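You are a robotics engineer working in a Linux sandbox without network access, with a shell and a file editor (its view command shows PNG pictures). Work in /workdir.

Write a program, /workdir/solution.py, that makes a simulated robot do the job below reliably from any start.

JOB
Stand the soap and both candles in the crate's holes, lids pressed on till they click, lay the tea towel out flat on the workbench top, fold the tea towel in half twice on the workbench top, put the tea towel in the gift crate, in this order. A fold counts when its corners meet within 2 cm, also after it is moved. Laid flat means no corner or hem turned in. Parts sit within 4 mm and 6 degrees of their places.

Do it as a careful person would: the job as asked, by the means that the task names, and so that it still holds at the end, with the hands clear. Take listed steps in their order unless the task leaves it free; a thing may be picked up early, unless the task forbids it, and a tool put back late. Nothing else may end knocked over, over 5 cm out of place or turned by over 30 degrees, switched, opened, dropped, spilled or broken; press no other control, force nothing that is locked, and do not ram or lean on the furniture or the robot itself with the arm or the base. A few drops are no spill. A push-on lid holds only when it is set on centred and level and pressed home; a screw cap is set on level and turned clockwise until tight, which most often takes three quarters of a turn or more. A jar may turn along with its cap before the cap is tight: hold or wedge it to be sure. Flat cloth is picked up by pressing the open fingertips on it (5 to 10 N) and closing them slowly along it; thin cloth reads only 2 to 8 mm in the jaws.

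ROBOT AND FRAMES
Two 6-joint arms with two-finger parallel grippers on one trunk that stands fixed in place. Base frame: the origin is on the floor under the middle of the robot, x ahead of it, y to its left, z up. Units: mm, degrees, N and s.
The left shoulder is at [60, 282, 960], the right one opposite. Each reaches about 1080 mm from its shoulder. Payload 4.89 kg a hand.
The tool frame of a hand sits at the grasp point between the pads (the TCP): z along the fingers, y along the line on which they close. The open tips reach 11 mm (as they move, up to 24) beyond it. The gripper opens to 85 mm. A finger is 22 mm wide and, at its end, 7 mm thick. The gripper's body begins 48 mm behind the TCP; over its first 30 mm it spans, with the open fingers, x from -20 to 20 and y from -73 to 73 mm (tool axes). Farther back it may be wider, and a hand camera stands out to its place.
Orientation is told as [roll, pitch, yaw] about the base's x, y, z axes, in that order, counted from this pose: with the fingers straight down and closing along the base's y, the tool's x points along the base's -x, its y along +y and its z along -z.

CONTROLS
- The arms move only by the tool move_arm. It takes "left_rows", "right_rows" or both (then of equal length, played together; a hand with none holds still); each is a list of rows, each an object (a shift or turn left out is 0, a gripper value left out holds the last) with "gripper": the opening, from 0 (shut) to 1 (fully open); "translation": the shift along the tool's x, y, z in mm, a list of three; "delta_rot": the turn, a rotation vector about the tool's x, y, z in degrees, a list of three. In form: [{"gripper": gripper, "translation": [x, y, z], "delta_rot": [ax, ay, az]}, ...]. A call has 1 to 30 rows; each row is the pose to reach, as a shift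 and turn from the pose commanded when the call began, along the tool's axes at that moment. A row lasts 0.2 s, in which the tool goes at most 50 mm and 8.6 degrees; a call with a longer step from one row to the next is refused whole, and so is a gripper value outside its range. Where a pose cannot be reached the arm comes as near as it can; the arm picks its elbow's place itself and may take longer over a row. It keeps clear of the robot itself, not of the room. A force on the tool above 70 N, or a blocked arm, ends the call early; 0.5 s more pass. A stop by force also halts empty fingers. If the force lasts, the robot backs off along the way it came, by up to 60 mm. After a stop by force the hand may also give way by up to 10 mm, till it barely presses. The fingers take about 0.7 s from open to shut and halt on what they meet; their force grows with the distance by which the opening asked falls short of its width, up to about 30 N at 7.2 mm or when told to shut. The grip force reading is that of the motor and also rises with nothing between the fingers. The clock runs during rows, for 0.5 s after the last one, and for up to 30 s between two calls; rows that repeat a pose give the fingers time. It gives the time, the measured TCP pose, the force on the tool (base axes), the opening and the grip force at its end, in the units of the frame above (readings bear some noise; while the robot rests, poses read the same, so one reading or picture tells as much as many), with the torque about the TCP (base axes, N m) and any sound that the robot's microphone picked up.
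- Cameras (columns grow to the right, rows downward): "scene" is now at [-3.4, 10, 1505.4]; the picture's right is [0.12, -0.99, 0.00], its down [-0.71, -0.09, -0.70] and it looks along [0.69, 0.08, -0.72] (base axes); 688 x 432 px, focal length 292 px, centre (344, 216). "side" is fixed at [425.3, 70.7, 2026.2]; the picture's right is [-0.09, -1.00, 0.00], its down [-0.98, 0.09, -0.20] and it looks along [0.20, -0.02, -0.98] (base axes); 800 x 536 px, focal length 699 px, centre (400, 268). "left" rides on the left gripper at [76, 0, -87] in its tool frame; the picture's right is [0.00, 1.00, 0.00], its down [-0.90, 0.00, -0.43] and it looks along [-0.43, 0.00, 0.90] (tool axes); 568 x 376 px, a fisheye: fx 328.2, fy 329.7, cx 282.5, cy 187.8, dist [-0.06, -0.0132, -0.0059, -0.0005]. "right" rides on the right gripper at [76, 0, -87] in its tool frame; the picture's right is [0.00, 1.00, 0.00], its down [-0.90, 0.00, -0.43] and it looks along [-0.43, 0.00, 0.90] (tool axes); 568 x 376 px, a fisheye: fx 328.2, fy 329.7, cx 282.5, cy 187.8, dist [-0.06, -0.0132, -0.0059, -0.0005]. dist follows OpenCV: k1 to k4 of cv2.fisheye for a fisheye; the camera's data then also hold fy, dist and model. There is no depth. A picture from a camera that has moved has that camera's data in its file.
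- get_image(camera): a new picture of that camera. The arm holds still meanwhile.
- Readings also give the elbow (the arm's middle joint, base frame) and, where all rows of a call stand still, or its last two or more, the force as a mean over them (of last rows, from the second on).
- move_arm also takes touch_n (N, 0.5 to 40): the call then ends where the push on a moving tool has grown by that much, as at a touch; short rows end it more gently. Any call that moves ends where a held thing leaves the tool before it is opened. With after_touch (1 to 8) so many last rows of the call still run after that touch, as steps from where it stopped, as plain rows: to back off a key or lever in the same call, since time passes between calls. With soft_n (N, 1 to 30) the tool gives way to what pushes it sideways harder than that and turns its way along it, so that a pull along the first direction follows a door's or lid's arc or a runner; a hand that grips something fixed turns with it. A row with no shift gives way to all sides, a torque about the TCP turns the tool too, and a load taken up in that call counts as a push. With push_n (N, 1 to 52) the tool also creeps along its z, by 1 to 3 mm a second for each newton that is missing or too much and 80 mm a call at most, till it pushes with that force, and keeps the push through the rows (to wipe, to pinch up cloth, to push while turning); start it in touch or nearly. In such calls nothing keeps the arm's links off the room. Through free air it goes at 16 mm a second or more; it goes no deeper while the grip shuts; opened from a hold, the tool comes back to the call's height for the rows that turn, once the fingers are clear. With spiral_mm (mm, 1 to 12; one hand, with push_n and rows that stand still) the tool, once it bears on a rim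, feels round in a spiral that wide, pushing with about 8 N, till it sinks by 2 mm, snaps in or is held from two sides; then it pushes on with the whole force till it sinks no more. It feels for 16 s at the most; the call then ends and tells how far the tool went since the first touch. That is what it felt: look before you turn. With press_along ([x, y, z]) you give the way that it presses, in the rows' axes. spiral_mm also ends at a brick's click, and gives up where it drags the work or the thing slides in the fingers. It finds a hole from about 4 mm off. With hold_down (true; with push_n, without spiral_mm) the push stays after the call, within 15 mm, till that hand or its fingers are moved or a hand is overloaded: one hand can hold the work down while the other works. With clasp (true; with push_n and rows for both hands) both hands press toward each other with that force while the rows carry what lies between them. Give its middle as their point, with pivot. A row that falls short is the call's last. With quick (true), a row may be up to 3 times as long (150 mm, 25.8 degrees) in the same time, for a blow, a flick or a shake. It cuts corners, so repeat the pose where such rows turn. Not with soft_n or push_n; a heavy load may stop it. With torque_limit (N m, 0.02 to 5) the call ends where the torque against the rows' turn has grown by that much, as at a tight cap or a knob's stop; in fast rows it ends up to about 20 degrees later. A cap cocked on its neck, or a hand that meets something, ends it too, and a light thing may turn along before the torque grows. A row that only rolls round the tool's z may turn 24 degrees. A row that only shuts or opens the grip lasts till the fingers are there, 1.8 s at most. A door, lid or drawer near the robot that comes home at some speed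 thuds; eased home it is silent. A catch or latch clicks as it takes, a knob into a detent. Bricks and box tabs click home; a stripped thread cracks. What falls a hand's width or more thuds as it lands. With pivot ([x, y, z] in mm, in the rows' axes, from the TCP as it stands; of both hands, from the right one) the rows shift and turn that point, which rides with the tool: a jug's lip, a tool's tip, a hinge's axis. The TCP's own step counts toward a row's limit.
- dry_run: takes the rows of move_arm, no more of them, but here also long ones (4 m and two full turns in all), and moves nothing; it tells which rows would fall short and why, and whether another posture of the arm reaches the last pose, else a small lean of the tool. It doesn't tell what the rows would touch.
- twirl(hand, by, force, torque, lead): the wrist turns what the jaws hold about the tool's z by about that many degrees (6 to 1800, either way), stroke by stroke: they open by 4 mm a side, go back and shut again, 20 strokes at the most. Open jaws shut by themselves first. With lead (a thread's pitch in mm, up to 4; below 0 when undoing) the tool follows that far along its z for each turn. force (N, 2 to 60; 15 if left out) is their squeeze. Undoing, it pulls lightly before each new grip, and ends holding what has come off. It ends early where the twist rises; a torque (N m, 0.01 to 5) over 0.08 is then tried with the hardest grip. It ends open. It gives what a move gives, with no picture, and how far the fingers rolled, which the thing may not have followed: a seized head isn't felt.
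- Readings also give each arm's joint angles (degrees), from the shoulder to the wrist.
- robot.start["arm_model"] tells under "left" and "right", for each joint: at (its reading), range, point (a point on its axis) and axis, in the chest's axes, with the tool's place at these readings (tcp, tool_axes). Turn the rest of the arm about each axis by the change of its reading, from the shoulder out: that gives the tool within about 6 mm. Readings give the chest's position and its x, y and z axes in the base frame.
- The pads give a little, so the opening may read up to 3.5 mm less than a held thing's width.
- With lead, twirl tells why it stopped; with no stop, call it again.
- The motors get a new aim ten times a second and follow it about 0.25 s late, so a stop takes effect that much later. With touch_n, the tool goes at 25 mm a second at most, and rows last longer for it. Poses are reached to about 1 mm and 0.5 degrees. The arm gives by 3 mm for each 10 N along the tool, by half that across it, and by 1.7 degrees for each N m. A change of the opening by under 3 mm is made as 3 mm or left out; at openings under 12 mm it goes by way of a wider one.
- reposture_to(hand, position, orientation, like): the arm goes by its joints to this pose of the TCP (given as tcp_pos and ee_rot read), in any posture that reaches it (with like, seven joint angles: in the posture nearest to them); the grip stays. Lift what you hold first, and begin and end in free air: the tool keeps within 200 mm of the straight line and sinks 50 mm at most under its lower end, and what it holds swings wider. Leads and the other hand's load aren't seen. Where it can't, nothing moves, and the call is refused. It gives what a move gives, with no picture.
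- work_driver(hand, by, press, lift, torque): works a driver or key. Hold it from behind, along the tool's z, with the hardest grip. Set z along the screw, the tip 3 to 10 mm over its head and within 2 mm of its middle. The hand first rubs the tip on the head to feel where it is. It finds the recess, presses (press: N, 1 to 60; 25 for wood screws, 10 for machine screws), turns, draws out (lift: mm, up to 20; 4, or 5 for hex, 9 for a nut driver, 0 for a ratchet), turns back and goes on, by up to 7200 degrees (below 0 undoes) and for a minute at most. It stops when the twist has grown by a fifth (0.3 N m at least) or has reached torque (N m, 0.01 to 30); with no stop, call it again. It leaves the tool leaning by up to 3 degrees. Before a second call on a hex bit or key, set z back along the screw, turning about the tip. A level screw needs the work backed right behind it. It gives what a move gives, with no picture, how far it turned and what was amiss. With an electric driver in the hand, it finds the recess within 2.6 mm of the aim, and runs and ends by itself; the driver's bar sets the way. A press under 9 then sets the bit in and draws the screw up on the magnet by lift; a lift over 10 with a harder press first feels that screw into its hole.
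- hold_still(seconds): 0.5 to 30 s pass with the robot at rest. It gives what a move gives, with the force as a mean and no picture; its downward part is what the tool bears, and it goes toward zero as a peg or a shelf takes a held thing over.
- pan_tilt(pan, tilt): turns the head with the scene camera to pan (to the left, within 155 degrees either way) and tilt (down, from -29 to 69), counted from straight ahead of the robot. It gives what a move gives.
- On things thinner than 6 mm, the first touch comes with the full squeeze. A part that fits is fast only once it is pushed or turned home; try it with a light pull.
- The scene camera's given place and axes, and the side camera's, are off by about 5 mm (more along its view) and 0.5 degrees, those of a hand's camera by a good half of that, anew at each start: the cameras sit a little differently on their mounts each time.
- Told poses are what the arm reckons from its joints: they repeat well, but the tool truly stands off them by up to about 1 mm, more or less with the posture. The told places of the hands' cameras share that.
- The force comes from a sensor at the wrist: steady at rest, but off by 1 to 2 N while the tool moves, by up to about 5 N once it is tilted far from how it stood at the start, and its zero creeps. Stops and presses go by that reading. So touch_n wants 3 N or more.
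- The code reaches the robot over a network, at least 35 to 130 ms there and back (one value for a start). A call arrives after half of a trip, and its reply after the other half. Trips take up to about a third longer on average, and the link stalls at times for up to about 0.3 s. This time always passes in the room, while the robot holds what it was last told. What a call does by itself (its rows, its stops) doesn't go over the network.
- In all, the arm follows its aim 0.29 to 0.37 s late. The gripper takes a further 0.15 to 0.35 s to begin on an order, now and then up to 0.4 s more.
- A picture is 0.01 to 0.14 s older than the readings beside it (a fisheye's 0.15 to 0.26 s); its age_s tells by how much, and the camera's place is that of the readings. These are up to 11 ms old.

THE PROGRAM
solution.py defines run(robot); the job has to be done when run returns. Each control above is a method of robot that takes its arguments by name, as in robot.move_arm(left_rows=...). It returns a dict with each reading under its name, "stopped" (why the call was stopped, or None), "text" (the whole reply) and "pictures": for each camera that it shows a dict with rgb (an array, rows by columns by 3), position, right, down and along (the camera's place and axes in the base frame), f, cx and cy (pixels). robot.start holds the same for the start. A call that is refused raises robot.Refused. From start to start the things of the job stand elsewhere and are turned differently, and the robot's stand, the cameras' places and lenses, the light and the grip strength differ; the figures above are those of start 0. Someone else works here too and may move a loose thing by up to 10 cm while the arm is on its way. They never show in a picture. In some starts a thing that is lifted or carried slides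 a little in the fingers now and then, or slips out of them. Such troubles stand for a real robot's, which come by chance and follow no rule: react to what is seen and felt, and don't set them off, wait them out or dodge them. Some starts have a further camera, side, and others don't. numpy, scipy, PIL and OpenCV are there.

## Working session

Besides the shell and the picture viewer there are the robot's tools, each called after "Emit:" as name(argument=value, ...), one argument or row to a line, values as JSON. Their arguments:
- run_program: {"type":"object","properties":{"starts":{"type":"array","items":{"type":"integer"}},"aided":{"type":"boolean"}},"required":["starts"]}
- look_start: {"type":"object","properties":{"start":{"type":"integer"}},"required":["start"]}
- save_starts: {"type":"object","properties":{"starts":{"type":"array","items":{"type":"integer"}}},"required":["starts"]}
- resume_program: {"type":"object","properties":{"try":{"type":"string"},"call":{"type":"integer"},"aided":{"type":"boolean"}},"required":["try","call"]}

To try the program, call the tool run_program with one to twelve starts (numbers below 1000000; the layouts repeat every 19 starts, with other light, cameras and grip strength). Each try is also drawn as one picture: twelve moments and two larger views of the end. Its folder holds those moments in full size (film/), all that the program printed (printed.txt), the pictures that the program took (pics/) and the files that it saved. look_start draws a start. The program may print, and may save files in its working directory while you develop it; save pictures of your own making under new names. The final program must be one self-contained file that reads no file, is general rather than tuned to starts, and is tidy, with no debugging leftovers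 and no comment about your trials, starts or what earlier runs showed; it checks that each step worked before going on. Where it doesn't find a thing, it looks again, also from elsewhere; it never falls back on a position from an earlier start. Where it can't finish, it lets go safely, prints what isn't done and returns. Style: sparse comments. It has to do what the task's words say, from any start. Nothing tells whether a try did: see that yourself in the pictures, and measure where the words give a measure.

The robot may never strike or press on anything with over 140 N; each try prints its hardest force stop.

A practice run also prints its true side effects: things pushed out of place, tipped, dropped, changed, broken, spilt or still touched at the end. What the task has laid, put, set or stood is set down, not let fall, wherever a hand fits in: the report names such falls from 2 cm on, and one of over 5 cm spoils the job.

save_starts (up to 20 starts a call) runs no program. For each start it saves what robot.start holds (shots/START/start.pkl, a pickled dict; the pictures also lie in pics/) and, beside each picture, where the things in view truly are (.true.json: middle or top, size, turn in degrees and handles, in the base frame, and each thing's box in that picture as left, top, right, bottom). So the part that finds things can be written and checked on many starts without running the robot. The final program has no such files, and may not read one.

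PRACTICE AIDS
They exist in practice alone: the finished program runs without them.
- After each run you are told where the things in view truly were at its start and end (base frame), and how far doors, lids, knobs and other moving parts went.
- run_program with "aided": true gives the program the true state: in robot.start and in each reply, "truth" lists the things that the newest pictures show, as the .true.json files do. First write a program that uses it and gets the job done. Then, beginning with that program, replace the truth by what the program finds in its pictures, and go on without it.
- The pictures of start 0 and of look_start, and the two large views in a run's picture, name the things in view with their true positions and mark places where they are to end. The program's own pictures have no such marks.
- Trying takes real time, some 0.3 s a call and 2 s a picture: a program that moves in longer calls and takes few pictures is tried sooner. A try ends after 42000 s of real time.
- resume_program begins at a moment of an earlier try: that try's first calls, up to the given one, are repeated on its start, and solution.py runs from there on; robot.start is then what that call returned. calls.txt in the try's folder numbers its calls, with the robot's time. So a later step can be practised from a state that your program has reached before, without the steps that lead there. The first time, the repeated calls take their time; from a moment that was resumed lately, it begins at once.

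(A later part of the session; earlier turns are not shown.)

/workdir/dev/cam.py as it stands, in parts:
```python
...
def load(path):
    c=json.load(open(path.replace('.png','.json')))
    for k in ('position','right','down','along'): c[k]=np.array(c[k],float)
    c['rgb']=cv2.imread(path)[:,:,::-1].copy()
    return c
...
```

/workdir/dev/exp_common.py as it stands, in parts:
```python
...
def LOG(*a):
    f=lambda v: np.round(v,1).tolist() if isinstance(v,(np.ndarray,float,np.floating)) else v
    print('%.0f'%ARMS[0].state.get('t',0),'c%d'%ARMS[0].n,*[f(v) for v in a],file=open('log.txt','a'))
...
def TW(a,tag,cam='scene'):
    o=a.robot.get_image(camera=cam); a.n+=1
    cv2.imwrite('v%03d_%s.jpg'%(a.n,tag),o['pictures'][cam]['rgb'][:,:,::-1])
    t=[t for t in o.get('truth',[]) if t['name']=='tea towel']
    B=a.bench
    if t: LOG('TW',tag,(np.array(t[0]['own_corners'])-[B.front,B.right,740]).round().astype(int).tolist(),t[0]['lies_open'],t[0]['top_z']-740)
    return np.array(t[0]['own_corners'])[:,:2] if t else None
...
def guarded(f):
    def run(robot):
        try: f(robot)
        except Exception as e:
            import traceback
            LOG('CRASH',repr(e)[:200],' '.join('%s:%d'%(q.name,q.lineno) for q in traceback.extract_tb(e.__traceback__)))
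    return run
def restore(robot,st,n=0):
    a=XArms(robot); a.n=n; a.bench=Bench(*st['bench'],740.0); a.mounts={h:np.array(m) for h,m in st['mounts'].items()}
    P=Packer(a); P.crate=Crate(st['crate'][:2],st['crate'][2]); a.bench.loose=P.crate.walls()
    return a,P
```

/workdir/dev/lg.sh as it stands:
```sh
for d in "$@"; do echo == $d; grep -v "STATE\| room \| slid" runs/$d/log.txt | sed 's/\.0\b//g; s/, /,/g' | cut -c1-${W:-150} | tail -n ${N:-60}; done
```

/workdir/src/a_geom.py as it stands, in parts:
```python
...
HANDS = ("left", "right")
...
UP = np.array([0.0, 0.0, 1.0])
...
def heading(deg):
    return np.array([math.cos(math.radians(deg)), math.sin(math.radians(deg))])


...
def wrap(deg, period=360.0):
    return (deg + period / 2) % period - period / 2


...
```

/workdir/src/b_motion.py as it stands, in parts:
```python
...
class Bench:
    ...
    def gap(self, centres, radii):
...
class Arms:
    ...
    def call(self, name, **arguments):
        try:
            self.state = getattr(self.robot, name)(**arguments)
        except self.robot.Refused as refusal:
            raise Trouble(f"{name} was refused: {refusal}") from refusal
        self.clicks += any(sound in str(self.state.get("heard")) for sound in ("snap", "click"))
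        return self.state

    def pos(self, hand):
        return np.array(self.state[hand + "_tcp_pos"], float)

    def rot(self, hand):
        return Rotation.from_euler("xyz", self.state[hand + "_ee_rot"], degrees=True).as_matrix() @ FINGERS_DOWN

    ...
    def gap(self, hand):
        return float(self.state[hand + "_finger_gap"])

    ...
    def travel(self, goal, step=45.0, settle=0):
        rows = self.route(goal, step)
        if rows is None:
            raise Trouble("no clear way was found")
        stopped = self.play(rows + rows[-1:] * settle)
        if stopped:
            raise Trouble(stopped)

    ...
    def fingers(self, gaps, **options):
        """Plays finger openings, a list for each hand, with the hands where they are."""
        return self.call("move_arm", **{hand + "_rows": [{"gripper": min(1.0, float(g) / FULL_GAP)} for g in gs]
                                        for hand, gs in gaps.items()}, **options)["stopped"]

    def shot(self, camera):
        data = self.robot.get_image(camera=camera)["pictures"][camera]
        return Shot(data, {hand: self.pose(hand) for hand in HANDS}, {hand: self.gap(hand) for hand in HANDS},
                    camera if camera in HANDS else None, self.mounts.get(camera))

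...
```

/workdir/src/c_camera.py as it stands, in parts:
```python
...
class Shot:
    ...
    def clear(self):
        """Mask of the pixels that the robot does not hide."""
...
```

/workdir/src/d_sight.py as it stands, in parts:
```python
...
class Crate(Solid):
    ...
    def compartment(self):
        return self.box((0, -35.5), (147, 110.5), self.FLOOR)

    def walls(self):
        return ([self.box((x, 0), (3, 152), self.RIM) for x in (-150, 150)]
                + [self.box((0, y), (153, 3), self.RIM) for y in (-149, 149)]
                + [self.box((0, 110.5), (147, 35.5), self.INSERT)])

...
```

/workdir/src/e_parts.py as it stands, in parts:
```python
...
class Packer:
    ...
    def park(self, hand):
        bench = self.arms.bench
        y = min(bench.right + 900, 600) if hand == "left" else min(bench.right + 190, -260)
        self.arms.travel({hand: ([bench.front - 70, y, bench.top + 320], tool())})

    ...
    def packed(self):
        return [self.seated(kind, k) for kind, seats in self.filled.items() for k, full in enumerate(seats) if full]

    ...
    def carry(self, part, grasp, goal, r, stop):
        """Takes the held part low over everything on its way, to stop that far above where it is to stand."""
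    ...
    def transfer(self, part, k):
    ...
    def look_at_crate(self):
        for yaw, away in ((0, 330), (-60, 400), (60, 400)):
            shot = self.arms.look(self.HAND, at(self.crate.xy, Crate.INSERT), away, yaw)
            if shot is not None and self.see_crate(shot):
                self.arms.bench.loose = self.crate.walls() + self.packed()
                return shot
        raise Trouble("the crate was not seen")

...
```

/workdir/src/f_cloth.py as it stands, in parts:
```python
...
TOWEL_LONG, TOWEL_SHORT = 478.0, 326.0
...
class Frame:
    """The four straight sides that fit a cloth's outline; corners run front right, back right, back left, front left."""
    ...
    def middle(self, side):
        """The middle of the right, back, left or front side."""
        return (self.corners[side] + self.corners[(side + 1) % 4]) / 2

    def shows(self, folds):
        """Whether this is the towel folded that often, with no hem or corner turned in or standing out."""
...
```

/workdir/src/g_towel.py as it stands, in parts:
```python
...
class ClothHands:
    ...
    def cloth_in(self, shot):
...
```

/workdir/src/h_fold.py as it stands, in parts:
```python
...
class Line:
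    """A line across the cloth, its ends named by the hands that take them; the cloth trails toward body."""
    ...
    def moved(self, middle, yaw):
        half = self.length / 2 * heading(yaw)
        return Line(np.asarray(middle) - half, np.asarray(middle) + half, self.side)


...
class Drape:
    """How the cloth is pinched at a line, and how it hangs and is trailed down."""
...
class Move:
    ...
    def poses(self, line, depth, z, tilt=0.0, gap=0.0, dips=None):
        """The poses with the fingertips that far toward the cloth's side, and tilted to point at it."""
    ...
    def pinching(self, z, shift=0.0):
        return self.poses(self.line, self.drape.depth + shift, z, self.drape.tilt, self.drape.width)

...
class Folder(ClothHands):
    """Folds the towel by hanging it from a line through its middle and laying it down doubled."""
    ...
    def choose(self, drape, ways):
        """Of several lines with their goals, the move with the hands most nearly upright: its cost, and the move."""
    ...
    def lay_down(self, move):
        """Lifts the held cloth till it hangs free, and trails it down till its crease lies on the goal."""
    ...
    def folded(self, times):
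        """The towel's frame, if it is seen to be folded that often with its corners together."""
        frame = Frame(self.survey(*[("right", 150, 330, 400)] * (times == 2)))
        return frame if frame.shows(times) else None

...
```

```bash
cd /workdir; for s in 7 8 10 14; do N=28 W=190 bash dev/lg.sh 032_start$s; done
```

```text
== 032_start7
614 c263 TW pinch [[354,110,1],[356,540,1],[34,564,1],[29,90,1]] 1 17
620 c266 TW pinch [[345,110,1],[346,542,1],[21,544,1],[18,110,1]] 0.9 18
620 c266 pinched {'left': 2.9,'right': 2.3} [[1,-1,4],[-0,1,4]]
628 c269 TW hung [[341,222,28],[345,224,21],[24,206,18],[26,192,24]] 0.1 256
628 c269 [2.9,2.3]
635 c271 TW down [[344,256,2],[345,258,1],[18,258,1],[18,254,4]] 0.5 25
650 c277 TW survey [[344,256,2],[345,258,1],[18,258,1],[18,254,4]] 0.5 6
650 c277 frame [16.1,252.8] [328.9,238.9,329,239.4] skew 5.5 stray 2.2 blunt 2.5
653 c279 line 91 (0,0) (0,0) (0,35,(0,0))
657 c282 edges 931 1
672 c286 TW pinch [[343,274,2],[343,276,1],[20,278,1],[20,276,4]] 0.5 21
686 c289 TW pinch [[295,248,2],[310,254,1],[54,258,1],[56,256,4]] 0.4 26
686 c289 pinched {'left': 7.2,'right': 7.5} [[0,-1,14],[0,1,14]]
692 c291 TW hung [[289,204,44],[289,212,28],[279,216,28],[278,214,35]] 0.1 180
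692 c291 [7.2,7.2]
698 c293 TW down [[222,202,3],[237,210,2],[234,214,1],[216,210,1]] 0.2 33
711 c299 TW survey [[223,202,3],[238,212,2],[234,214,1],[216,210,1]] 0.2 26
711 c299 frame [74,208.9] [165,247.9,159.4,241.4] skew 2.3 stray 11 blunt 12.7
711 c299 bring [0,0]
720 c304 line 87 (0,0) (0,0) (24,0,(0,0))
724 c307 edges 848 1
732 c311 TW pinch [[221,200,3],[236,208,2],[233,212,1],[215,208,1]] 0.2 34
737 c314 TW pinch [[221,200,1],[241,208,2],[238,212,1],[220,208,1]] 0.2 37
737 c314 pinched {'left': 7.2,'right': 5.2} [[31,-2,8],[31,-1,9]]
750 c317 TW hung [[322,670,113],[326,682,90],[311,686,87],[307,708,55]] 0.1 232
750 c317 [6.8,5.2]
755 c319 TW down [[286,672,7],[304,682,8],[298,684,7],[262,706,7]] 0.2 51
768 c325 TW packed [[288,672,7],[305,682,8],[300,684,7],[262,706,7]] 0.2 43
== 032_start8
511 c239 TW pinch [[8,118,4],[2,546,1],[326,578,1],[334,102,1]] 1 17
517 c242 TW pinch [[20,116,4],[14,550,1],[342,556,1],[346,120,1]] 0.9 19
517 c242 pinched {'left': 2.3,'right': 2.3} [[1,0,5],[1,1,4]]
526 c245 TW hung [[26,198,23],[32,208,19],[350,220,21],[336,216,27]] 0.1 255
526 c245 [2.3,2.3]
534 c248 TW down [[20,256,5],[24,258,2],[348,260,1],[346,256,2]] 0.5 25
546 c254 TW survey [[20,256,5],[24,260,2],[348,260,1],[346,256,2]] 0.5 14
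546 c254 frame [15.1,250.2] [331.4,240.5,330.2,240.7] skew 2.4 stray 3.3 blunt 4.6
549 c256 line 91 (0,0) (0,0) (0,35,(0,0))
553 c259 edges 1044 1
562 c263 TW pinch [[22,280,5],[26,282,2],[348,280,1],[344,276,2]] 0.5 33
575 c266 TW pinch [[56,258,5],[58,262,3],[320,262,1],[306,258,3]] 0.4 36
575 c266 pinched {'left': 3.6,'right': 7.1} [[1,-1,14],[2,0,17]]
581 c268 TW hung [[274,218,29],[278,222,27],[290,220,21],[294,210,42]] 0.1 189
581 c268 [3.6,4.8]
586 c270 TW down [[226,218,1],[232,222,1],[238,220,4],[222,208,4]] 0.2 36
600 c276 TW survey [[226,218,1],[232,222,1],[240,220,4],[222,210,4]] 0.3 24
600 c276 frame [68.4,208.9] [171.8,246.7,166.1,240] skew 4.5 stray 10.5 blunt 11.5
600 c276 bring [0,0]
610 c281 line 89 (0,0) (0,0) (36,0,(0,-10))
614 c284 edges 871 0.9
621 c288 TW pinch [[222,218,1],[228,222,1],[234,220,4],[218,210,4]] 0.2 33
626 c291 TW pinch [[228,218,1],[234,222,1],[242,220,4],[226,212,5]] 0.2 36
626 c291 pinched {'left': 4.8,'right': 8} [[31,-1,9],[32,-0,10]]
637 c294 TW hung [[328,706,59],[330,700,82],[336,694,82],[338,686,107]] 0.1 233
637 c294 [4.4,5.2]
642 c296 TW down [[320,706,7],[302,700,8],[308,694,10],[294,686,10]] 0.2 54
656 c302 TW packed [[320,706,7],[302,700,8],[310,694,10],[296,686,9]] 0.2 40
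== 032_start10
806 c349 TW pinch [[351,574,2],[348,142,4],[25,120,1],[26,590,1]] 1 17
813 c352 TW pinch [[340,574,2],[340,140,4],[14,136,1],[16,568,1]] 0.9 18
813 c352 pinched {'left': 2.5,'right': 2.5} [[1,-0,5],[-0,1,4]]
822 c355 TW hung [[342,184,22],[338,158,27],[17,166,26],[26,164,21]] 0.1 256
822 c355 [2.5,2.5]
830 c358 TW down [[347,234,1],[339,216,5],[14,216,3],[21,226,1]] 0.5 26
845 c364 TW survey [[347,234,1],[339,216,5],[14,216,3],[21,226,1]] 0.5 17
845 c364 frame [14.9,212.5] [335.4,240.4,328.4,241] skew 6.5 stray 7.1 blunt 8
848 c366 line 91 (0,0) (0,0) (0,35,(0,0))
852 c369 edges 1062 1
865 c373 TW pinch [[343,254,1],[338,234,4],[16,242,3],[24,248,1]] 0.4 32
879 c376 TW pinch [[312,228,1],[299,214,5],[54,220,2],[61,226,1]] 0.4 38
879 c376 pinched {'left': 5.6,'right': 6.8} [[0,-0,14],[1,1,14]]
885 c378 TW hung [[300,224,30],[308,212,54],[284,218,27],[288,226,27]] 0.1 195
885 c378 [3.7,5.3]
890 c380 TW down [[236,222,2],[213,204,6],[228,218,1],[236,228,1]] 0.2 40
904 c386 TW survey [[236,222,2],[213,204,6],[228,218,1],[236,228,1]] 0.3 29
904 c386 frame [72.5,213.9] [168,253.3,167.2,236.4] skew 0.9 stray 13.1 blunt 18.7
904 c386 bring [0,0]
913 c391 line 89 (0,0) (0,0) (12,25,(0,0))
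917 c394 edges 880 1
925 c398 TW pinch [[232,220,2],[209,206,6],[224,216,1],[232,226,1]] 0.2 35
930 c401 TW pinch [[244,224,2],[216,208,7],[237,220,1],[245,230,1]] 0.2 37
930 c401 pinched {'left': 4,'right': 5.3} [[31,-1,9],[31,1,9]]
942 c404 TW hung [[254,702,78],[256,684,116],[238,692,73],[239,706,74]] 0.1 235
942 c404 [4,4.7]
947 c406 TW down [[234,702,9],[199,680,9],[227,694,7],[229,708,8]] 0.2 47
966 c412 TW packed [[236,702,9],[202,680,9],[229,694,7],[231,708,8]] 0.2 38
== 032_start14
426 c195 TW pinch [[29,101,6],[28,571,2],[354,548,1],[353,118,1]] 1 18
437 c198 TW pinch [[19,119,5],[17,549,1],[343,549,1],[343,116,1]] 0.9 19
437 c198 pinched {'left': 3.2,'right': 2.8} [[1,0,5],[0,1,4]]
446 c201 TW hung [[21,205,26],[22,218,20],[343,216,21],[340,198,24]] 0.1 256
446 c201 [2.8,2.3]
453 c203 TW down [[19,257,6],[15,263,1],[342,257,1],[343,256,3]] 0.5 26
467 c209 TW survey [[19,257,6],[15,263,1],[342,257,1],[343,256,3]] 0.5 11
467 c209 frame [14.8,253.1] [330.3,240.1,327.8,243.1] skew 2.2 stray 5.5 blunt 6.5
471 c211 line 90 (0,0) (0,0) (0,35,(0,0))
475 c214 edges 1009 1
489 c218 TW pinch [[23,281,6],[19,284,1],[340,278,1],[341,278,3]] 0.4 27
501 c221 TW pinch [[57,259,7],[52,261,1],[308,258,1],[302,257,3]] 0.4 37
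501 c221 pinched {'left': 7.6,'right': 7.1} [[0,-1,14],[1,0,15]]
507 c223 TW hung [[279,216,33],[288,227,12],[294,211,28],[313,209,49]] 0.1 191
507 c223 [7.1,3.9]
513 c225 TW down [[219,213,1],[246,223,1],[233,207,2],[217,204,6]] 0.2 37
526 c231 TW survey [[220,214,1],[247,224,1],[234,209,2],[219,206,8]] 0.3 27
526 c231 frame [68.8,212.6] [179.9,246.3,156.9,237.7] skew 2.5 stray 12 blunt 14.2
526 c231 bring [0,0]
536 c236 line 86 (0,0) (0,0) (36,0,(0,0))
540 c239 edges 880 1
547 c243 TW pinch [[218,211,1],[245,219,1],[232,204,2],[217,203,7]] 0.2 36
552 c246 TW pinch [[217,209,1],[245,217,1],[232,203,2],[217,201,6]] 0.2 47
552 c246 pinched {'left': 7.1,'right': 7.6} [[31,-3,8],[30,-2,9]]
564 c249 TW hung [[292,697,76],[315,705,67],[316,685,81],[329,677,117]] 0.1 240
564 c249 [6.9,4.4]
569 c251 TW down [[292,687,7],[295,703,7],[303,678,20],[280,671,17]] 0.2 63
583 c257 TW packed [[293,687,7],[295,703,7],[305,679,16],[285,673,11]] 0.2 37
```

```bash
cd /workdir; ls runs | tr '\n' ' '; ls runs/032_start7 | tail -40 | tr '\n' ' '; cat dev/mont.py; cd dev; python3 mont.py m 3 0.9 $(ls ../runs/032_start7/v*.jpg | tail -12)
```

```text
002_start0 003_start2 004_start2 005_start2 006_start14 006_start2 006_start7 007_start7 008_start7 009_start0 009_start17 009_start8 010_start4 011_start4 012_start20 012_start21 012_start23 012_start32 012_start36 013_start13 013_start17 013_start22 013_start28 013_start30 013_start34 014_start13 014_start17 014_start39 014_start44 014_start48 014_start52 014_start57 014_start78 015_start0 015_start14 015_start17 015_start2 015_start4 015_start7 015_start8 016_start0 016_start11 016_start13 016_start14 016_start17 016_start2 016_start4 016_start8 017_start14 018_start0 019_start0 019_start11 019_start14 019_start17 019_start4 019_start8 020_start14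 021_start14 022_start14 023_start14 024_start14 025_start14 026_start14 027_start14 028_start14 029_start14 030_start14 031_start0 031_start1 031_start10 031_start11 031_start2 031_start3 031_start4 031_start5 031_start6 031_start7 031_start8 031_start9 032_start10 032_start11 032_start12 032_start13 032_start14 032_start15 032_start16 032_start17 032_start18 032_start7 032_start8 032_start9 shot235.pkl shot244.pkl shot253.pkl shot258.pkl shot259.pkl shot276.pkl shot281.pkl shot282.pkl shot298.pkl shot302.pkl shot306.pkl shot307.pkl shot324.pkl shot328.pkl shot336.pkl solution.py v176_survey.jpg v186_hang.jpg v190_trail.jpg v206_laid.jpg v226_before.jpg v229_midlay.jpg v236_survey.jpg v245_survey.jpg v254_survey.jpg v263_pinch.jpg v266_pinch.jpg v269_hung.jpg v271_down.jpg v277_survey.jpg v286_pinch.jpg v289_pinch.jpg v291_hung.jpg v293_down.jpg v299_survey.jpg v311_pinch.jpg v314_pinch.jpg v317_hung.jpg v319_down.jpg v325_packed.jpg import sys,glob
from PIL import Image, ImageDraw
def mont(files,out,cols=3,scale=1.0):
    ims=[Image.open(f).convert('RGB') for f in files]
    w=int(max(i.width for i in ims)*scale);h=int(max(i.height for i in ims)*scale)
    W=Image.new('RGB',(w*min(cols,len(ims)),h*((len(ims)+cols-1)//cols)))
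    for k,(i,f) in enumerate(zip(ims,files)):
        i=i.resize((int(i.width*scale),int(i.height*scale)),Image.BICUBIC)
        ImageDraw.Draw(i).text((3,3),f.split('/')[-1],fill='cyan')
        W.paste(i,((k%cols)*w,(k//cols)*h))
    W.save(out)
if __name__=='__main__':
    mont(sys.argv[4:],sys.argv[1],int(sys.argv[2]),float(sys.argv[3]))Traceback (most recent call last):
    format = EXTENSION[ext]
             ~~~~~~~~~^^^^^
KeyError: ''

The above exception was the direct cause of the following exception:

Traceback (most recent call last):
  File "/workdir/dev/mont.py", line 13, in <module>
    mont(sys.argv[4:],sys.argv[1],int(sys.argv[2]),float(sys.argv[3]))
    ~~~~^^^^^^^^^^^^^^^^^^^^^^^^^^^^^^^^^^^^^^^^^^^^^^^^^^^^^^^^^^^^^^
  File "/workdir/dev/mont.py", line 11, in mont
    W.save(out)
    ~~~~~~^^^^^
ValueError: unknown file extension: 
```

```bash
cd /workdir/dev; python3 mont.py ../viz/m.png 3 0.9 $(ls ../runs/032_start7/v*.jpg | tail -12)
```

```text
(no output)
```

View /workdir/viz/m.png

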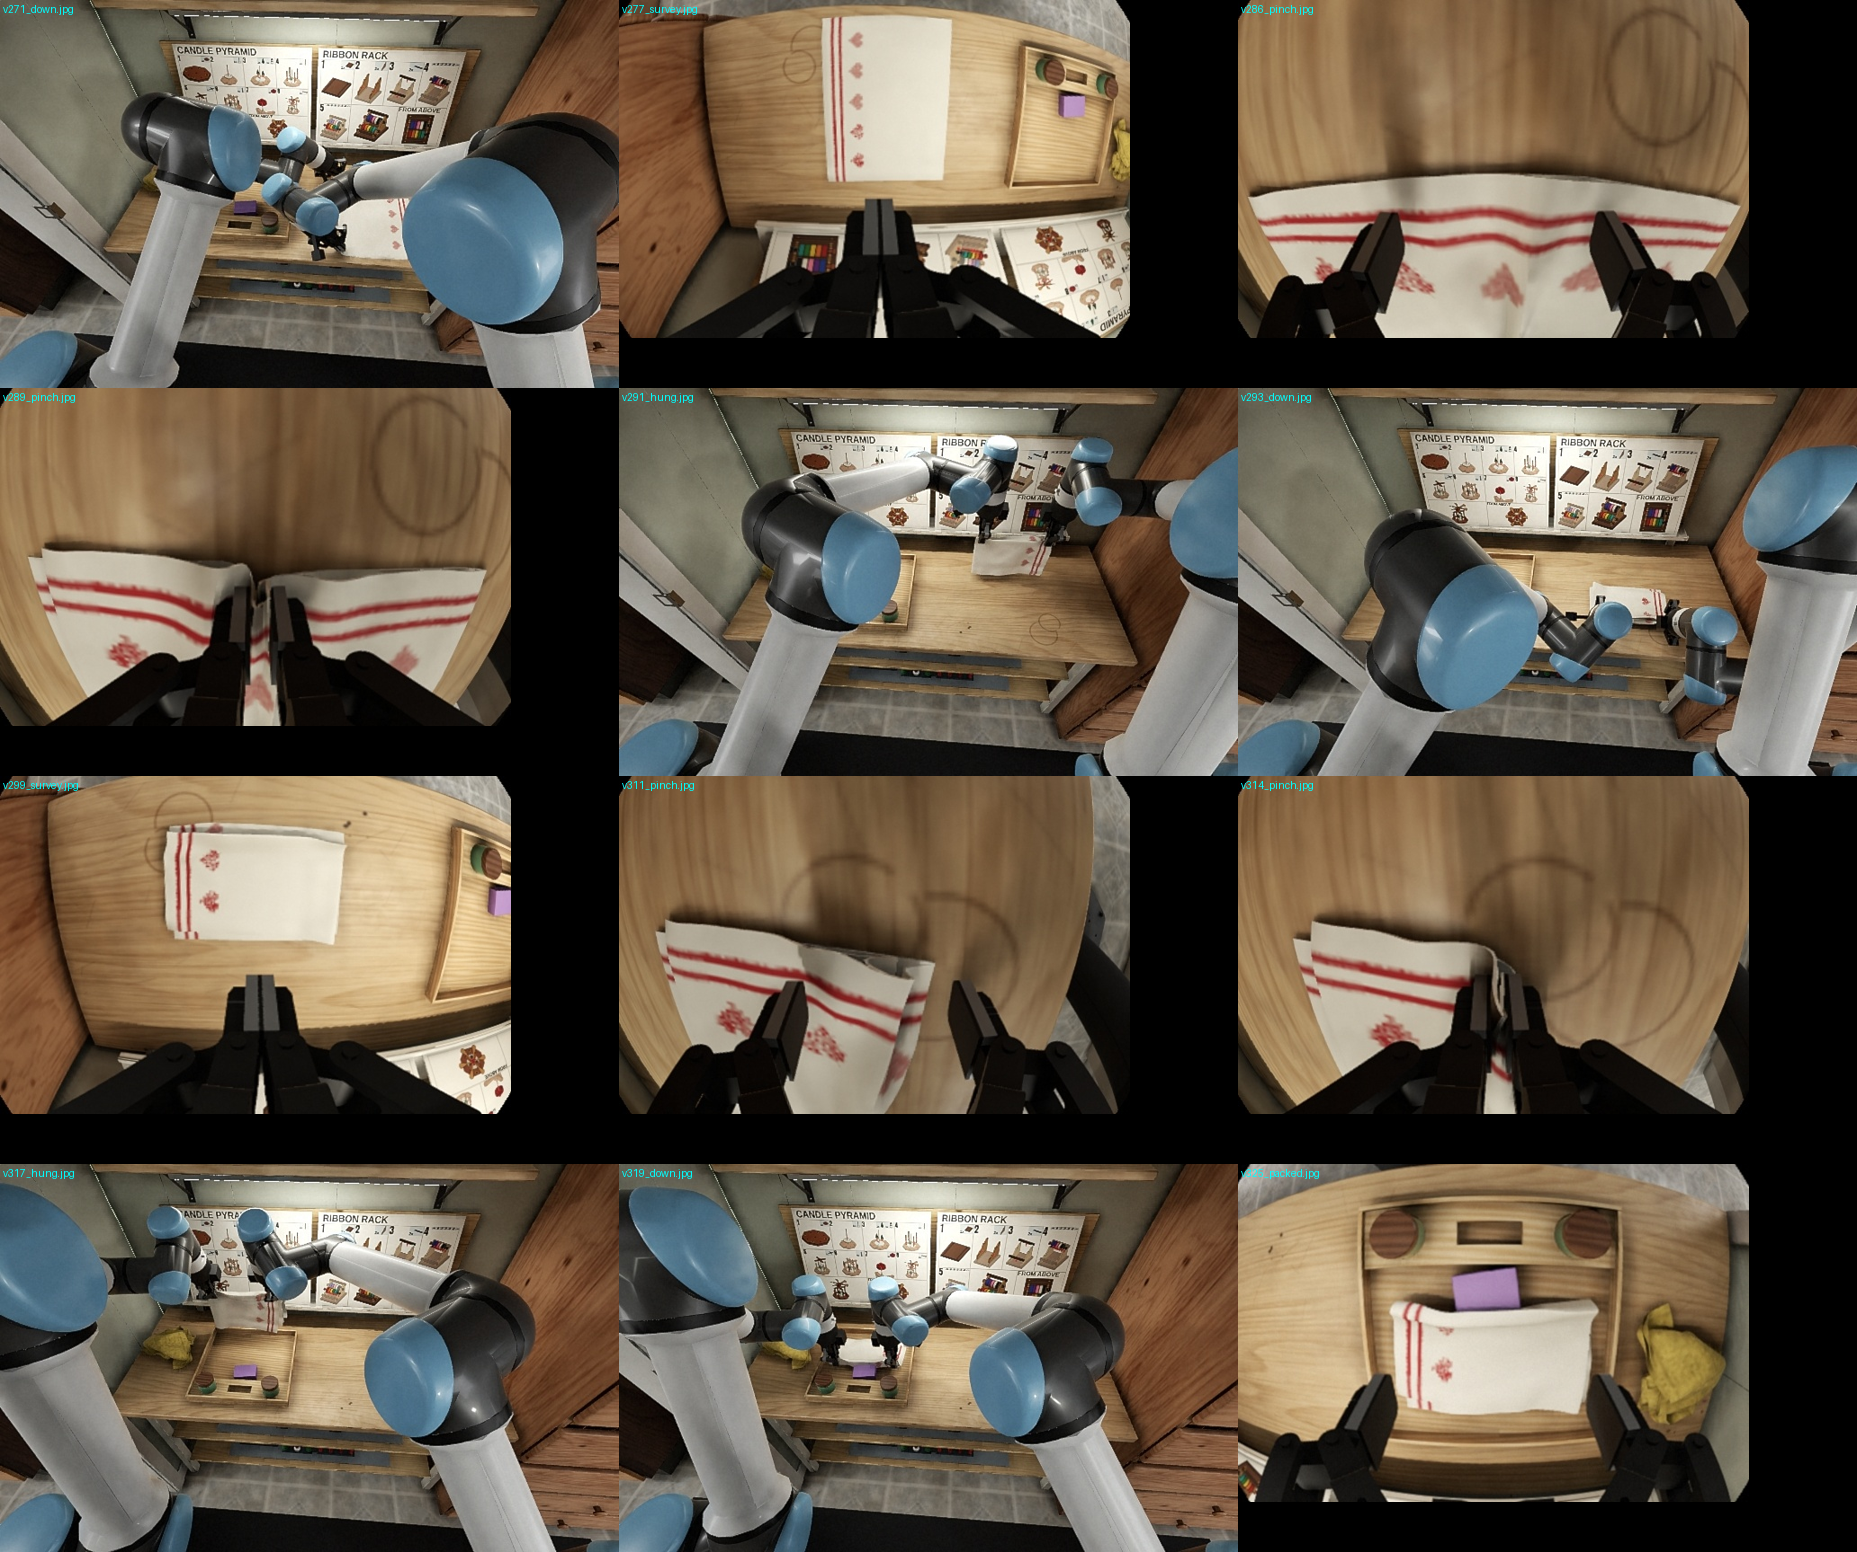

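```bash
cd /workdir; for r in 020 021 022 023 024 025 026 027 028 029 030; do echo "== $r"; grep -h "^SECOND_FOLD\|^INTO_CRATE" runs/${r}_start14/solution.py | cut -c1-140; grep "TW \(pinch\|hung\|survey\|packed\|folded\)\|pinched" runs/${r}_start14/log.txt | sed 's/\.0\b//g; s/, /,/g' | cut -c1-110 | tail -n 9; done 2>&1 | cut -c1-130
```

```text
== 020
== 021
375 c148 pinched {'right': 5.3,'left': 2.3}
375 c149 TW pinched [[32,616,1],[70,154,3],[260,120,0],[274,588,0]] 0.8 25
== 022
== 023
462 c183 pinched {'right': 3.9,'left': 3.9}
462 c184 TW pinched [[330,586,1],[338,132,1],[16,128,1],[20,606,1]] 1 17
== 024
457 c184 pinched [2.3,2.3] [[1,-20,2],[-5,5,-1]]
457 c185 TW pinched [[330,564,1],[324,138,15],[14,120,1],[10,600,1]] 0.9 18
== 025
461 c186 pinched {'left': 2.3,'right': 2.3} [[1,-20,6],[0,-20,6]]
478 c190 TW hung [[-20,564,444],[-24,548,28],[20,242,29],[-8,256,439]] 0.1 470
503 c203 TW folded [[34,556,11],[10,564,1],[4,248,1],[64,270,2]] 0.5 31
== 026
540 c221 pinched {'left': 6.9,'right': 2.8} [[0,-22,6],[0,-22,7]]
540 c222 TW pinched [[66,526,15],[56,566,1],[38,248,1],[96,274,2]] 0.5 26
540 c223 TW pinched [[66,526,15],[56,566,1],[38,248,1],[96,274,2]] 0.5 26
== 027
522 c214 TW pinched [[38,536,8],[30,558,1],[4,246,1],[64,270,2]] 0.5 33
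531 c220 TW pinched [[38,534,8],[30,558,1],[12,320,4],[72,338,7]] 0.4 48
== 028
465 c184 pinched {'left': 3.9,'right': 2.8} [[1,0,5],[0,0,5]]
474 c187 TW hung [[356,234,35],[346,222,32],[28,212,19],[36,230,17]] 0.1 262
519 c202 pinched {'left': 5.5,'right': 7.6} [[1,-0,14],[1,0,14]]
525 c204 TW hung [[294,308,1],[286,282,13],[258,278,12],[260,286,10]] 0.1 173
== 029
526 c206 TW pinch [[354,300,1],[346,290,2],[24,288,1],[32,290,1]] 0.5 33
539 c209 TW pinch [[328,284,1],[314,276,2],[58,266,2],[64,272,1]] 0.4 34
539 c209 pinched {'left': 8.1,'right': 6.9} [[1,0,14],[1,1,14]]
544 c211 TW hung [[254,298,6],[288,286,14],[256,278,11],[260,286,11]] 0.1 171
== 030
576 c226 TW pinch [[256,290,1],[236,282,4],[230,278,1],[234,284,2]] 0.2 37
581 c229 TW pinch [[264,294,1],[246,284,7],[240,278,1],[244,286,2]] 0.2 38
581 c229 pinched {'left': 6,'right': 8.7} [[31,0,9],[31,0,9]]
593 c232 TW hung [[342,688,53],[360,690,73],[334,686,60],[334,692,68]] 0.1 206
```

```bash
cd /workdir; cat dev/mk.sh; for s in 7 8 14 16 18; do grep STATE runs/032_start$s/log.txt | tail -1 | cut -c1-420; done; grep -n "^ *20[5-9]\b" runs/032_start14/calls.txt | cut -c1-150; for s in 15 16 17 18; do N=40 W=120 bash dev/lg.sh 032_start$s | grep "TW survey\|TW hung\|TW packed\|pinched {" | tail -n 9; done
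```

```text
#!/bin/bash
# experiment build: mk.sh < body
cd /workdir; cat $(ls src/[a-y]_*.py) dev/exp_common.py - > solution.py; python3 -m py_compile solution.py; date
388 c172 STATE {'bench': (417.0, -528.5), 'crate': [615.3, 265.2, 90.5], 'mounts': {'left': [0.11, 2.13, -1.08, 0.03, 0.24, -0.21], 'right': [-3.06, 1.79, 3.52, -0.1, 0.15, 0.18]}, 'home': [635.7, 140.0, 88.0]}
212 c112 STATE {'bench': (514.5, -480.5), 'crate': [715.7, 310.5, 90.3], 'mounts': {'left': [-0.53, -1.36, 1.1, 0.03, -0.05, 0.03], 'right': [0.6, -0.17, -4.99, 0.02, 0.23, 0.12]}, 'home': [722.1, 171.8, 31.1]}
199 c99 STATE {'bench': (420.0, -428.0), 'crate': [618.4, 365.1, 90.4], 'mounts': {'left': [0.38, 3.2, 6.0, 0.07, 0.13, -0.08], 'right': [-1.59, 0.73, -0.17, -0.16, 0.17, 0.13]}, 'home': [644.7, 263.0, 86.4]}
166 c88 STATE {'bench': (567.0, -476.0), 'crate': [755.0, 320.7, 270.0], 'mounts': {'left': [1.97, 1.24, -7.16, -0.15, -0.17, -0.05], 'right': [-1.18, 2.22, 1.17, -0.31, -0.04, 0.1]}, 'home': [755.1, 320.4, 269.9]}
190 c99 STATE {'bench': (417.0, -528.5), 'crate': [584.9, 258.9, -92.0], 'mounts': {'left': [-0.41, 2.77, 1.08, 0.04, -0.06, -0.01], 'right': [0.11, -2.18, 0.23, -0.0, -0.21, 0.06]}, 'home': [583.1, 220.9, 3.9]}
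205:205 458.8 s move_arm
206:206 463.5 s move_arm
207:207 467.3 s move_arm
208:208 467.3 s get_image
209:209 467.6 s get_image
1568 c661 pinched {'left': 3.5,'right': 2.9} [[1,-0,4],[1,0,5]]
1576 c664 TW hung [[20,174,19],[20,170,25],[340,168,25],[320,202,27]] 0.1 254
1599 c673 TW survey [[16,218,1],[14,218,2],[340,216,3],[336,220,1]] 0.5 9
1632 c685 pinched {'left': 6.8,'right': 6.4} [[2,-0,14],[-0,0,15]]
1638 c687 TW hung [[288,220,17],[274,212,36],[306,236,34],[286,226,32]] 0.1 190
1656 c695 TW survey [[242,216,1],[220,208,4],[234,236,9],[236,222,3]] 0.3 29
1680 c710 pinched {'left': 10.8,'right': 5.9} [[32,-2,8],[31,-0,10]]
1692 c713 TW hung [[242,690,41],[238,682,58],[258,684,92],[242,688,73]] 0.1 224
1711 c721 TW packed [[218,692,7],[216,686,7],[234,684,16],[252,686,7]] 0.2 32
678 c300 pinched {'left': 2.7,'right': 2.4} [[1,-1,3],[0,1,5]]
687 c303 TW hung [[24,177,24],[18,162,32],[340,157,30],[337,193,21]] 0.1 257
708 c312 TW survey [[17,219,3],[18,215,7],[342,221,1],[337,248,1]] 0.5 21
738 c324 pinched {'left': 6.9,'right': 9.9} [[2,-1,13],[1,0,15]]
744 c326 TW hung [[269,225,31],[271,217,50],[301,244,32],[284,244,26]] 0.1 184
762 c334 TW survey [[233,221,1],[204,214,1],[233,238,5],[238,236,2]] 0.3 29
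788 c349 pinched {'left': 6.9,'right': 8.1} [[31,-3,8],[30,-1,10]]
800 c352 TW hung [[238,695,73],[234,690,87],[263,703,95],[242,714,74]] 0.1 228
820 c360 TW packed [[212,701,7],[209,691,7],[222,701,24],[230,709,11]] 0.2 38
1201 c529 pinched {'left': 3.6,'right': 2.5} [[0,-0,3],[0,0,4]]
1211 c532 TW hung [[342,198,28],[324,245,27],[28,209,20],[30,207,31]] 0.1 256
1230 c541 TW survey [[340,256,1],[320,272,1],[30,323,1],[22,263,1]] 0.5 18
1262 c553 pinched {'left': 7.9,'right': 8.6} [[1,-1,13],[1,1,15]]
1268 c555 TW hung [[306,205,48],[282,226,58],[290,234,12],[278,222,36]] 0.1 180
1286 c563 TW survey [[218,202,7],[208,224,8],[240,228,12],[202,220,7]] 0.2 27
1309 c578 pinched {'left': 8.3,'right': 7.6} [[32,-1,7],[31,-0,9]]
1320 c581 TW hung [[256,665,111],[246,689,121],[252,691,73],[248,683,92]] 0.1 234
1340 c589 TW packed [[210,665,15],[202,688,12],[240,691,20],[214,685,16]] 0.2 38
763 c333 pinched {'left': 3.2,'right': 3.2} [[1,-1,4],[0,0,4]]
772 c336 TW hung [[16,188,25],[36,210,22],[345,224,21],[331,192,23]] 0.1 256
792 c345 TW survey [[14,258,4],[22,272,1],[345,262,5],[340,260,12]] 0.5 23
824 c357 pinched {'left': 8,'right': 6.8} [[0,-1,14],[1,1,14]]
830 c359 TW hung [[269,214,30],[278,226,28],[302,210,31],[320,212,52]] 0.1 191
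849 c367 TW survey [[225,214,1],[236,226,1],[236,212,7],[219,206,16]] 0.3 28
874 c382 pinched {'left': 6.4,'right': 5.6} [[30,-2,10],[31,-0,10]]
887 c385 TW hung [[212,662,93],[212,676,78],[224,670,81],[242,680,102]] 0.1 235
910 c393 TW packed [[174,664,7],[201,678,7],[202,672,13],[193,674,19]] 0.2 39
```

```bash
cd /workdir; sed -n 1,140p src/d_sight.py | grep -n "class Crate" -A60 | head -90; grep -n "class Crate" src/*.py
```

```text
99:class Crate(Solid):
100-    """Its x runs along the row of holes, its y from the towel's compartment to the holes."""
101-
102-    FLOOR, INSERT, RIM = BENCH_TOP + 6, BENCH_TOP + 26, BENCH_TOP + 32
103-
104-    def __init__(self, xy, yaw):
105-        super().__init__(xy, yaw, (153.0, 152.0), 0.0, self.RIM)
106-
107-    def box(self, local, half, top, radius=0.0):
108-        return Solid(self.place(local), self.yaw, half, radius, top)
109-
110-    def slot(self):
111-        return self.box((0, 110), (35.7, 13.0), self.INSERT)
112-
113-    def holes(self):
114-        return [self.box((x, 110), (0, 0), self.INSERT, 25.6) for x in (-97, 97)]
115-
116-    def compartment(self):
117-        return self.box((0, -35.5), (147, 110.5), self.FLOOR)
118-
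119-    def walls(self):
120-        return ([self.box((x, 0), (3, 152), self.RIM) for x in (-150, 150)]
121-                + [self.box((0, y), (153, 3), self.RIM) for y in (-149, 149)]
122-                + [self.box((0, 110.5), (147, 35.5), self.INSERT)])
123-
124-    def edges(self, _=None):
125-        """Points at which the lit top faces end, and the way in which it gets darker."""
126-        points, normals = [], []
127-        for solid in (self.slot(), *self.holes(), self.box((0, 0), (147, 146), self.RIM)):
128-            p, n = solid.rim(3.0 if solid.top == self.INSERT else 6.0)
129-            points.append(np.column_stack([p, np.full(len(p), solid.top)]))
130-            normals.append(-n)
131-        p = self.place([(x, 75) for x in range(-135, 136, 6)])
132-        points.append(np.column_stack([p, np.full(len(p), self.INSERT)]))
133-        normals.append(np.tile(heading(self.yaw - 90), (len(p), 1)))
134-        return np.vstack(points), np.vstack(normals)
135-
136-    def snap(self, shot, reaches=(6, 3, 2)):
137-        return snap_to_edges(self, shot, shot.layers()["light"], reaches, 0.045).sum()
138-
139-
140-def find_crate(shot, bench, yaws=range(0, 360, 2)):
src/d_sight.py:99:class Crate(Solid):
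```

```bash
cd /workdir; python3 -c "
import json,glob
f=sorted(glob.glob('shots/0/pics/*scene*.true.json'))[0]
d=json.load(open(f)); d=d if isinstance(d,list) else list(d.values())[0]
print([t for t in d if 'towel' in t['name']])"
cat > /tmp/body.py <<'EOF'
STATES={417.0:None}
ST={14:{'bench': (420.0, -428.0), 'crate': [618.4, 365.1, 90.4], 'mounts': {'left': [0.38, 3.2, 6.0, 0.07, 0.13, -0.08], 'right': [-1.59, 0.73, -0.17, -0.16, 0.17, 0.13]}}}
def gather(F,move,together=True,force=10,n=12,order=HANDS):
    arms,drape=F.arms,move.drape
    arms.travel({hand: (p, r, drape.width) for hand, (p, r) in move.pinching(60).items()}, settle=1)
    arms.move(move.pinching(16), step=15)
    for hs in ([HANDS] if together else [[h] for h in order]):
        arms.call('move_arm',**{h+'_rows':[{}]*6 for h in hs},push_n=force)
        arms.fingers({h:list(np.linspace(drape.width,0,n+1)[1:])+[0,0] for h in hs},push_n=force)
        for h in hs: F.held[h]=0
        TW(arms,'pinch','right')
    LOG('pinched',[arms.gap(h) for h in HANDS],[round(arms.pos(h)[2]-move.pinching(0)[h][0][2]) for h in HANDS])
def main(robot):
    a,P=restore(robot,ST[14],209)
    F=Folder(a,P)
    frame=Frame(F.cloth_in(a.shot('right'))); frame.shows(1)
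    line = Line(frame.middle(0), frame.middle(2))
    drape=Drape(width=80, free=TOWEL_SHORT / 2 - 24)
    move=F.choose(drape,[(line, line.moved([a.bench.front + 80, a.bench.right + 330], 90))])[1]
    for h in HANDS: P.park(h)
    gather(F,move,True,10)
    F.lay_down(move)
    F.folded(2)
run=guarded(main)
EOF
bash dev/mk.sh < /tmp/body.py
```

```text
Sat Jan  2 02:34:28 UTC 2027Traceback (most recent call last):
  File "<string>", line 5, in <module>
    print([t for t in d if 'towel' in t['name']])
                      ^
TypeError: 'float' object is not iterable
```

Emit:
resume_program(
  try="032_start14",
  call=209,
  aided=true,
)

```text
start 14: the program ran to its end; ended at 509 s after 18 calls; force stops 0; side effects: none; picture: runs/033_start14/film.png
truly, at the start (base frame, mm): green potted candle middle [626.0, 171.0, 770.0], turned 86.0 degrees; green potted candle middle [638.0, 354.0, 770.0], turned 86.0 degrees; purple soap bar middle [659.0, 261.0, 770.0], turned 94.0 degrees; wooden candle lid middle [724.0, 186.0, 756.0], turned 86.0 degrees; wooden candle lid middle [734.0, 326.0, 756.0], turned 86.0 degrees; tea towel middle [684.0, -299.0, 765.0], its own corners [[678.0, -331.0, 741.0], [769.0, -223.0, 741.0], [653.0, -237.0, 763.0], [548.0, -383.0, 741.0]], 18% lying open; workbench top top [648.0, 160.0, 740.0], turned -90.0 degrees; gift crate top [679.0, 259.0, 746.0], turned 86.0 degrees; ribbon rack leaflet middle [851.0, -60.0, 991.0], turned -90.0 degrees; gift crate middle [644.0, 262.0, 756.0], turned 86.0 degrees; candle pyramid leaflet middle [851.0, 380.0, 991.0], turned -90.0 degrees
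truly, at the end (base frame, mm): green potted candle middle [509.0, 266.0, 770.0], turned 90.0 degrees; green potted candle middle [507.0, 461.0, 770.0], turned 105.0 degrees; purple soap bar middle [508.0, 362.0, 770.0], turned 90.0 degrees; wooden candle lid middle [509.0, 266.0, 797.0], turned 90.0 degrees; wooden candle lid middle [507.0, 461.0, 797.0], turned 89.0 degrees; tea towel middle [580.0, -101.0, 744.0], its own corners [[647.0, -214.0, 741.0], [657.0, -211.0, 741.0], [659.0, -215.0, 743.0], [657.0, -214.0, 746.0]], 26% lying open; workbench top top [648.0, 160.0, 740.0], turned -90.0 degrees; gift crate top [653.0, 364.0, 746.0], turned 90.0 degrees; ribbon rack leaflet middle [851.0, -60.0, 991.0], turned -90.0 degrees; gift crate middle [618.0, 364.0, 756.0], turned 90.0 degrees
```

```bash
cd /workdir; bash dev/lg.sh 033_start14
```

```text
== 033_start14
468 c210 frame [14.2,252.8] [330.6,240.1,327.9,243.3] skew 1.8 stray 5.6 blunt 6.6
484 c217 TW pinch [[58,257,7],[53,260,1],[309,254,1],[310,254,3]] 0.4 37
484 c217 pinched [6.9,6.4] [14,15]
490 c219 TW hung [[282,213,37],[297,217,29],[303,214,30],[307,215,33]] 0.1 193
490 c219 [6.4,6]
496 c221 TW down [[227,214,1],[237,217,1],[238,213,3],[237,214,6]] 0.2 36
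508 c227 TW survey [[227,214,1],[237,217,1],[239,213,3],[237,214,6]] 0.3 21
508 c227 frame [73.8,208.6] [170.2,242.5,162.3,238.5] skew 11.1 stray 5.3 blunt 6.5
```

```bash
cd /workdir; python3 - <<'EOF'
s=open('/tmp/body.py').read()
s=s.replace("    F.folded(2)\n","""    frame=F.folded(2)
    transfer(F,frame)
""").replace("def main(robot):","""def transfer(F,frame,width=80,depth=60,aside=24,force=10,openforce=5):
    a,P=F.arms,F.packer
    line=Line(frame.corners[1],frame.corners[2],-1)
    room=P.crate.compartment(); a.bench.loose=P.crate.walls()+P.packed()
    yaw = line.yaw + wrap(room.yaw - line.yaw, 180)
    goal=line.moved(room.xy-82*heading(yaw+90),yaw)
    drape=Drape(width=width,free=70,depth=depth,stored=depth,floor=6,aside=aside,drag=20,clear=90)
    move=F.choose(drape,[(line,goal)])[1]
    LOG(move.dips,move.turns,move.info)
    for h in HANDS: P.park(h)
    gather(F,move,True,force)
    F.carry([move.poses(line,depth,z) for z in (30,170)]+[move.poses(goal,depth+70,170)],18,settle=4)
    TW(a,'hung'); TW(a,'hung','right'); LOG([a.gap(h) for h in HANDS])
    F.carry([move.poses(goal,depth+ahead,6+z) for ahead,z in ((70,85),(45,55),(15,30),(0,22))],14,free_end=False,settle=2)
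    TW(a,'down','right')
    a.call('move_arm',**{h+'_rows':[{}]*5 for h in HANDS},push_n=openforce)
    a.fingers({h:list(np.linspace(a.gap(h),width,13)[1:])+[width]*2 for h in HANDS},push_n=openforce)
    TW(a,'opened','right')
    F.held.clear()
    a.move({h:(a.pos(h)+70*UP,a.rot(h)) for h in HANDS},step=12)
    P.park('right')
    TW(a,'packed',P.look_at_crate().hand)
def main(robot):""")
open('/tmp/body.py','w').write(s)
EOF
grep -n "def packed" -A12 src/e_parts.py; bash dev/mk.sh < /tmp/body.py
```

```text
89:    def packed(self):
90-        return [self.seated(kind, k) for kind, seats in self.filled.items() for k, full in enumerate(seats) if full]
91-
92-    def check_seats(self, shot):
93-        """Notes which seats are filled; gives those that the picture tells of."""
94-        told = set()
95-        for kind, k in (("soap", 0), ("lid", 0), ("lid", 1), ("candle", 0), ("candle", 1)):
96-            covered = kind == "candle" and self.filled[kind][k] and (self.seated("lid", k).showing(shot) or 0) > 0.3
97-            share = 1.0 if covered or kind == "candle" and self.filled["lid"][k] else self.seated(kind, k).showing(shot)
98-            if share is not None:
99-                self.filled[kind][k] = share > (0.4 if self.filled[kind][k] else 0.93)
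100-                told.add((kind, k))
101-        self.clicked = [clicked and on for clicked, on in zip(self.clicked, self.filled["lid"])]
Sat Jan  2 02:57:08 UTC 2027
```

Emit:
resume_program(
  try="032_start14",
  call=209,
  aided=true,
)

```text
start 14: the program ran to its end; ended at 509 s after 18 calls; force stops 0; side effects: none; picture: runs/034_start14/film.png
truly, at the start (base frame, mm): green potted candle middle [626.0, 171.0, 770.0], turned 86.0 degrees; green potted candle middle [638.0, 354.0, 770.0], turned 86.0 degrees; purple soap bar middle [659.0, 261.0, 770.0], turned 94.0 degrees; wooden candle lid middle [724.0, 186.0, 756.0], turned 86.0 degrees; wooden candle lid middle [734.0, 326.0, 756.0], turned 86.0 degrees; tea towel middle [684.0, -299.0, 765.0], its own corners [[678.0, -331.0, 741.0], [769.0, -223.0, 741.0], [653.0, -237.0, 763.0], [548.0, -383.0, 741.0]], 18% lying open; workbench top top [648.0, 160.0, 740.0], turned -90.0 degrees; gift crate top [679.0, 259.0, 746.0], turned 86.0 degrees; ribbon rack leaflet middle [851.0, -60.0, 991.0], turned -90.0 degrees; gift crate middle [644.0, 262.0, 756.0], turned 86.0 degrees; candle pyramid leaflet middle [851.0, 380.0, 991.0], turned -90.0 degrees
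truly, at the end (base frame, mm): green potted candle middle [509.0, 266.0, 770.0], turned 90.0 degrees; green potted candle middle [507.0, 461.0, 770.0], turned 105.0 degrees; purple soap bar middle [508.0, 362.0, 770.0], turned 90.0 degrees; wooden candle lid middle [509.0, 266.0, 797.0], turned 90.0 degrees; wooden candle lid middle [507.0, 461.0, 797.0], turned 89.0 degrees; tea towel middle [596.0, -57.0, 745.0], its own corners [[468.0, -171.0, 747.0], [465.0, -168.0, 741.0], [731.0, -170.0, 742.0], [731.0, -170.0, 743.0]], 41% lying open; workbench top top [648.0, 160.0, 740.0], turned -90.0 degrees; gift crate top [653.0, 364.0, 746.0], turned 90.0 degrees; ribbon rack leaflet middle [851.0, -60.0, 991.0], turned -90.0 degrees; gift crate middle [618.0, 364.0, 756.0], turned 90.0 degrees
```

```bash
cd /workdir; bash dev/lg.sh 034_start14; cd dev; python3 mont.py ../viz/m.png 3 0.9 $(ls ../runs/034_start14/v*.jpg | tail -6)
```

```text
== 034_start14
468 c210 frame [14.7,253] [330.3,240.2,327.8,243] skew 2.4 stray 5.8 blunt 6.2
484 c217 TW pinch [[53,258,6],[51,261,1],[312,259,1],[311,258,3]] 0.4 35
484 c217 pinched [12.4,19.6] [14,14]
490 c219 TW hung [[54,258,7],[51,261,1],[311,258,2],[311,258,3]] 0.4 36
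490 c219 [12,13.1]
496 c221 TW down [[54,258,7],[51,261,1],[311,258,2],[311,258,3]] 0.4 36
509 c227 TW survey [[48,257,7],[45,260,1],[311,258,2],[311,258,3]] 0.4 36
509 c227 frame [44.5,252.9] [269.5,238.7,273,242.8] skew 5.1 stray 13.2 blunt 5
509 c227 CRASH AttributeError("'NoneType' object has no attribute 'corners'") run:2073 main:2127 transfer:2096
```

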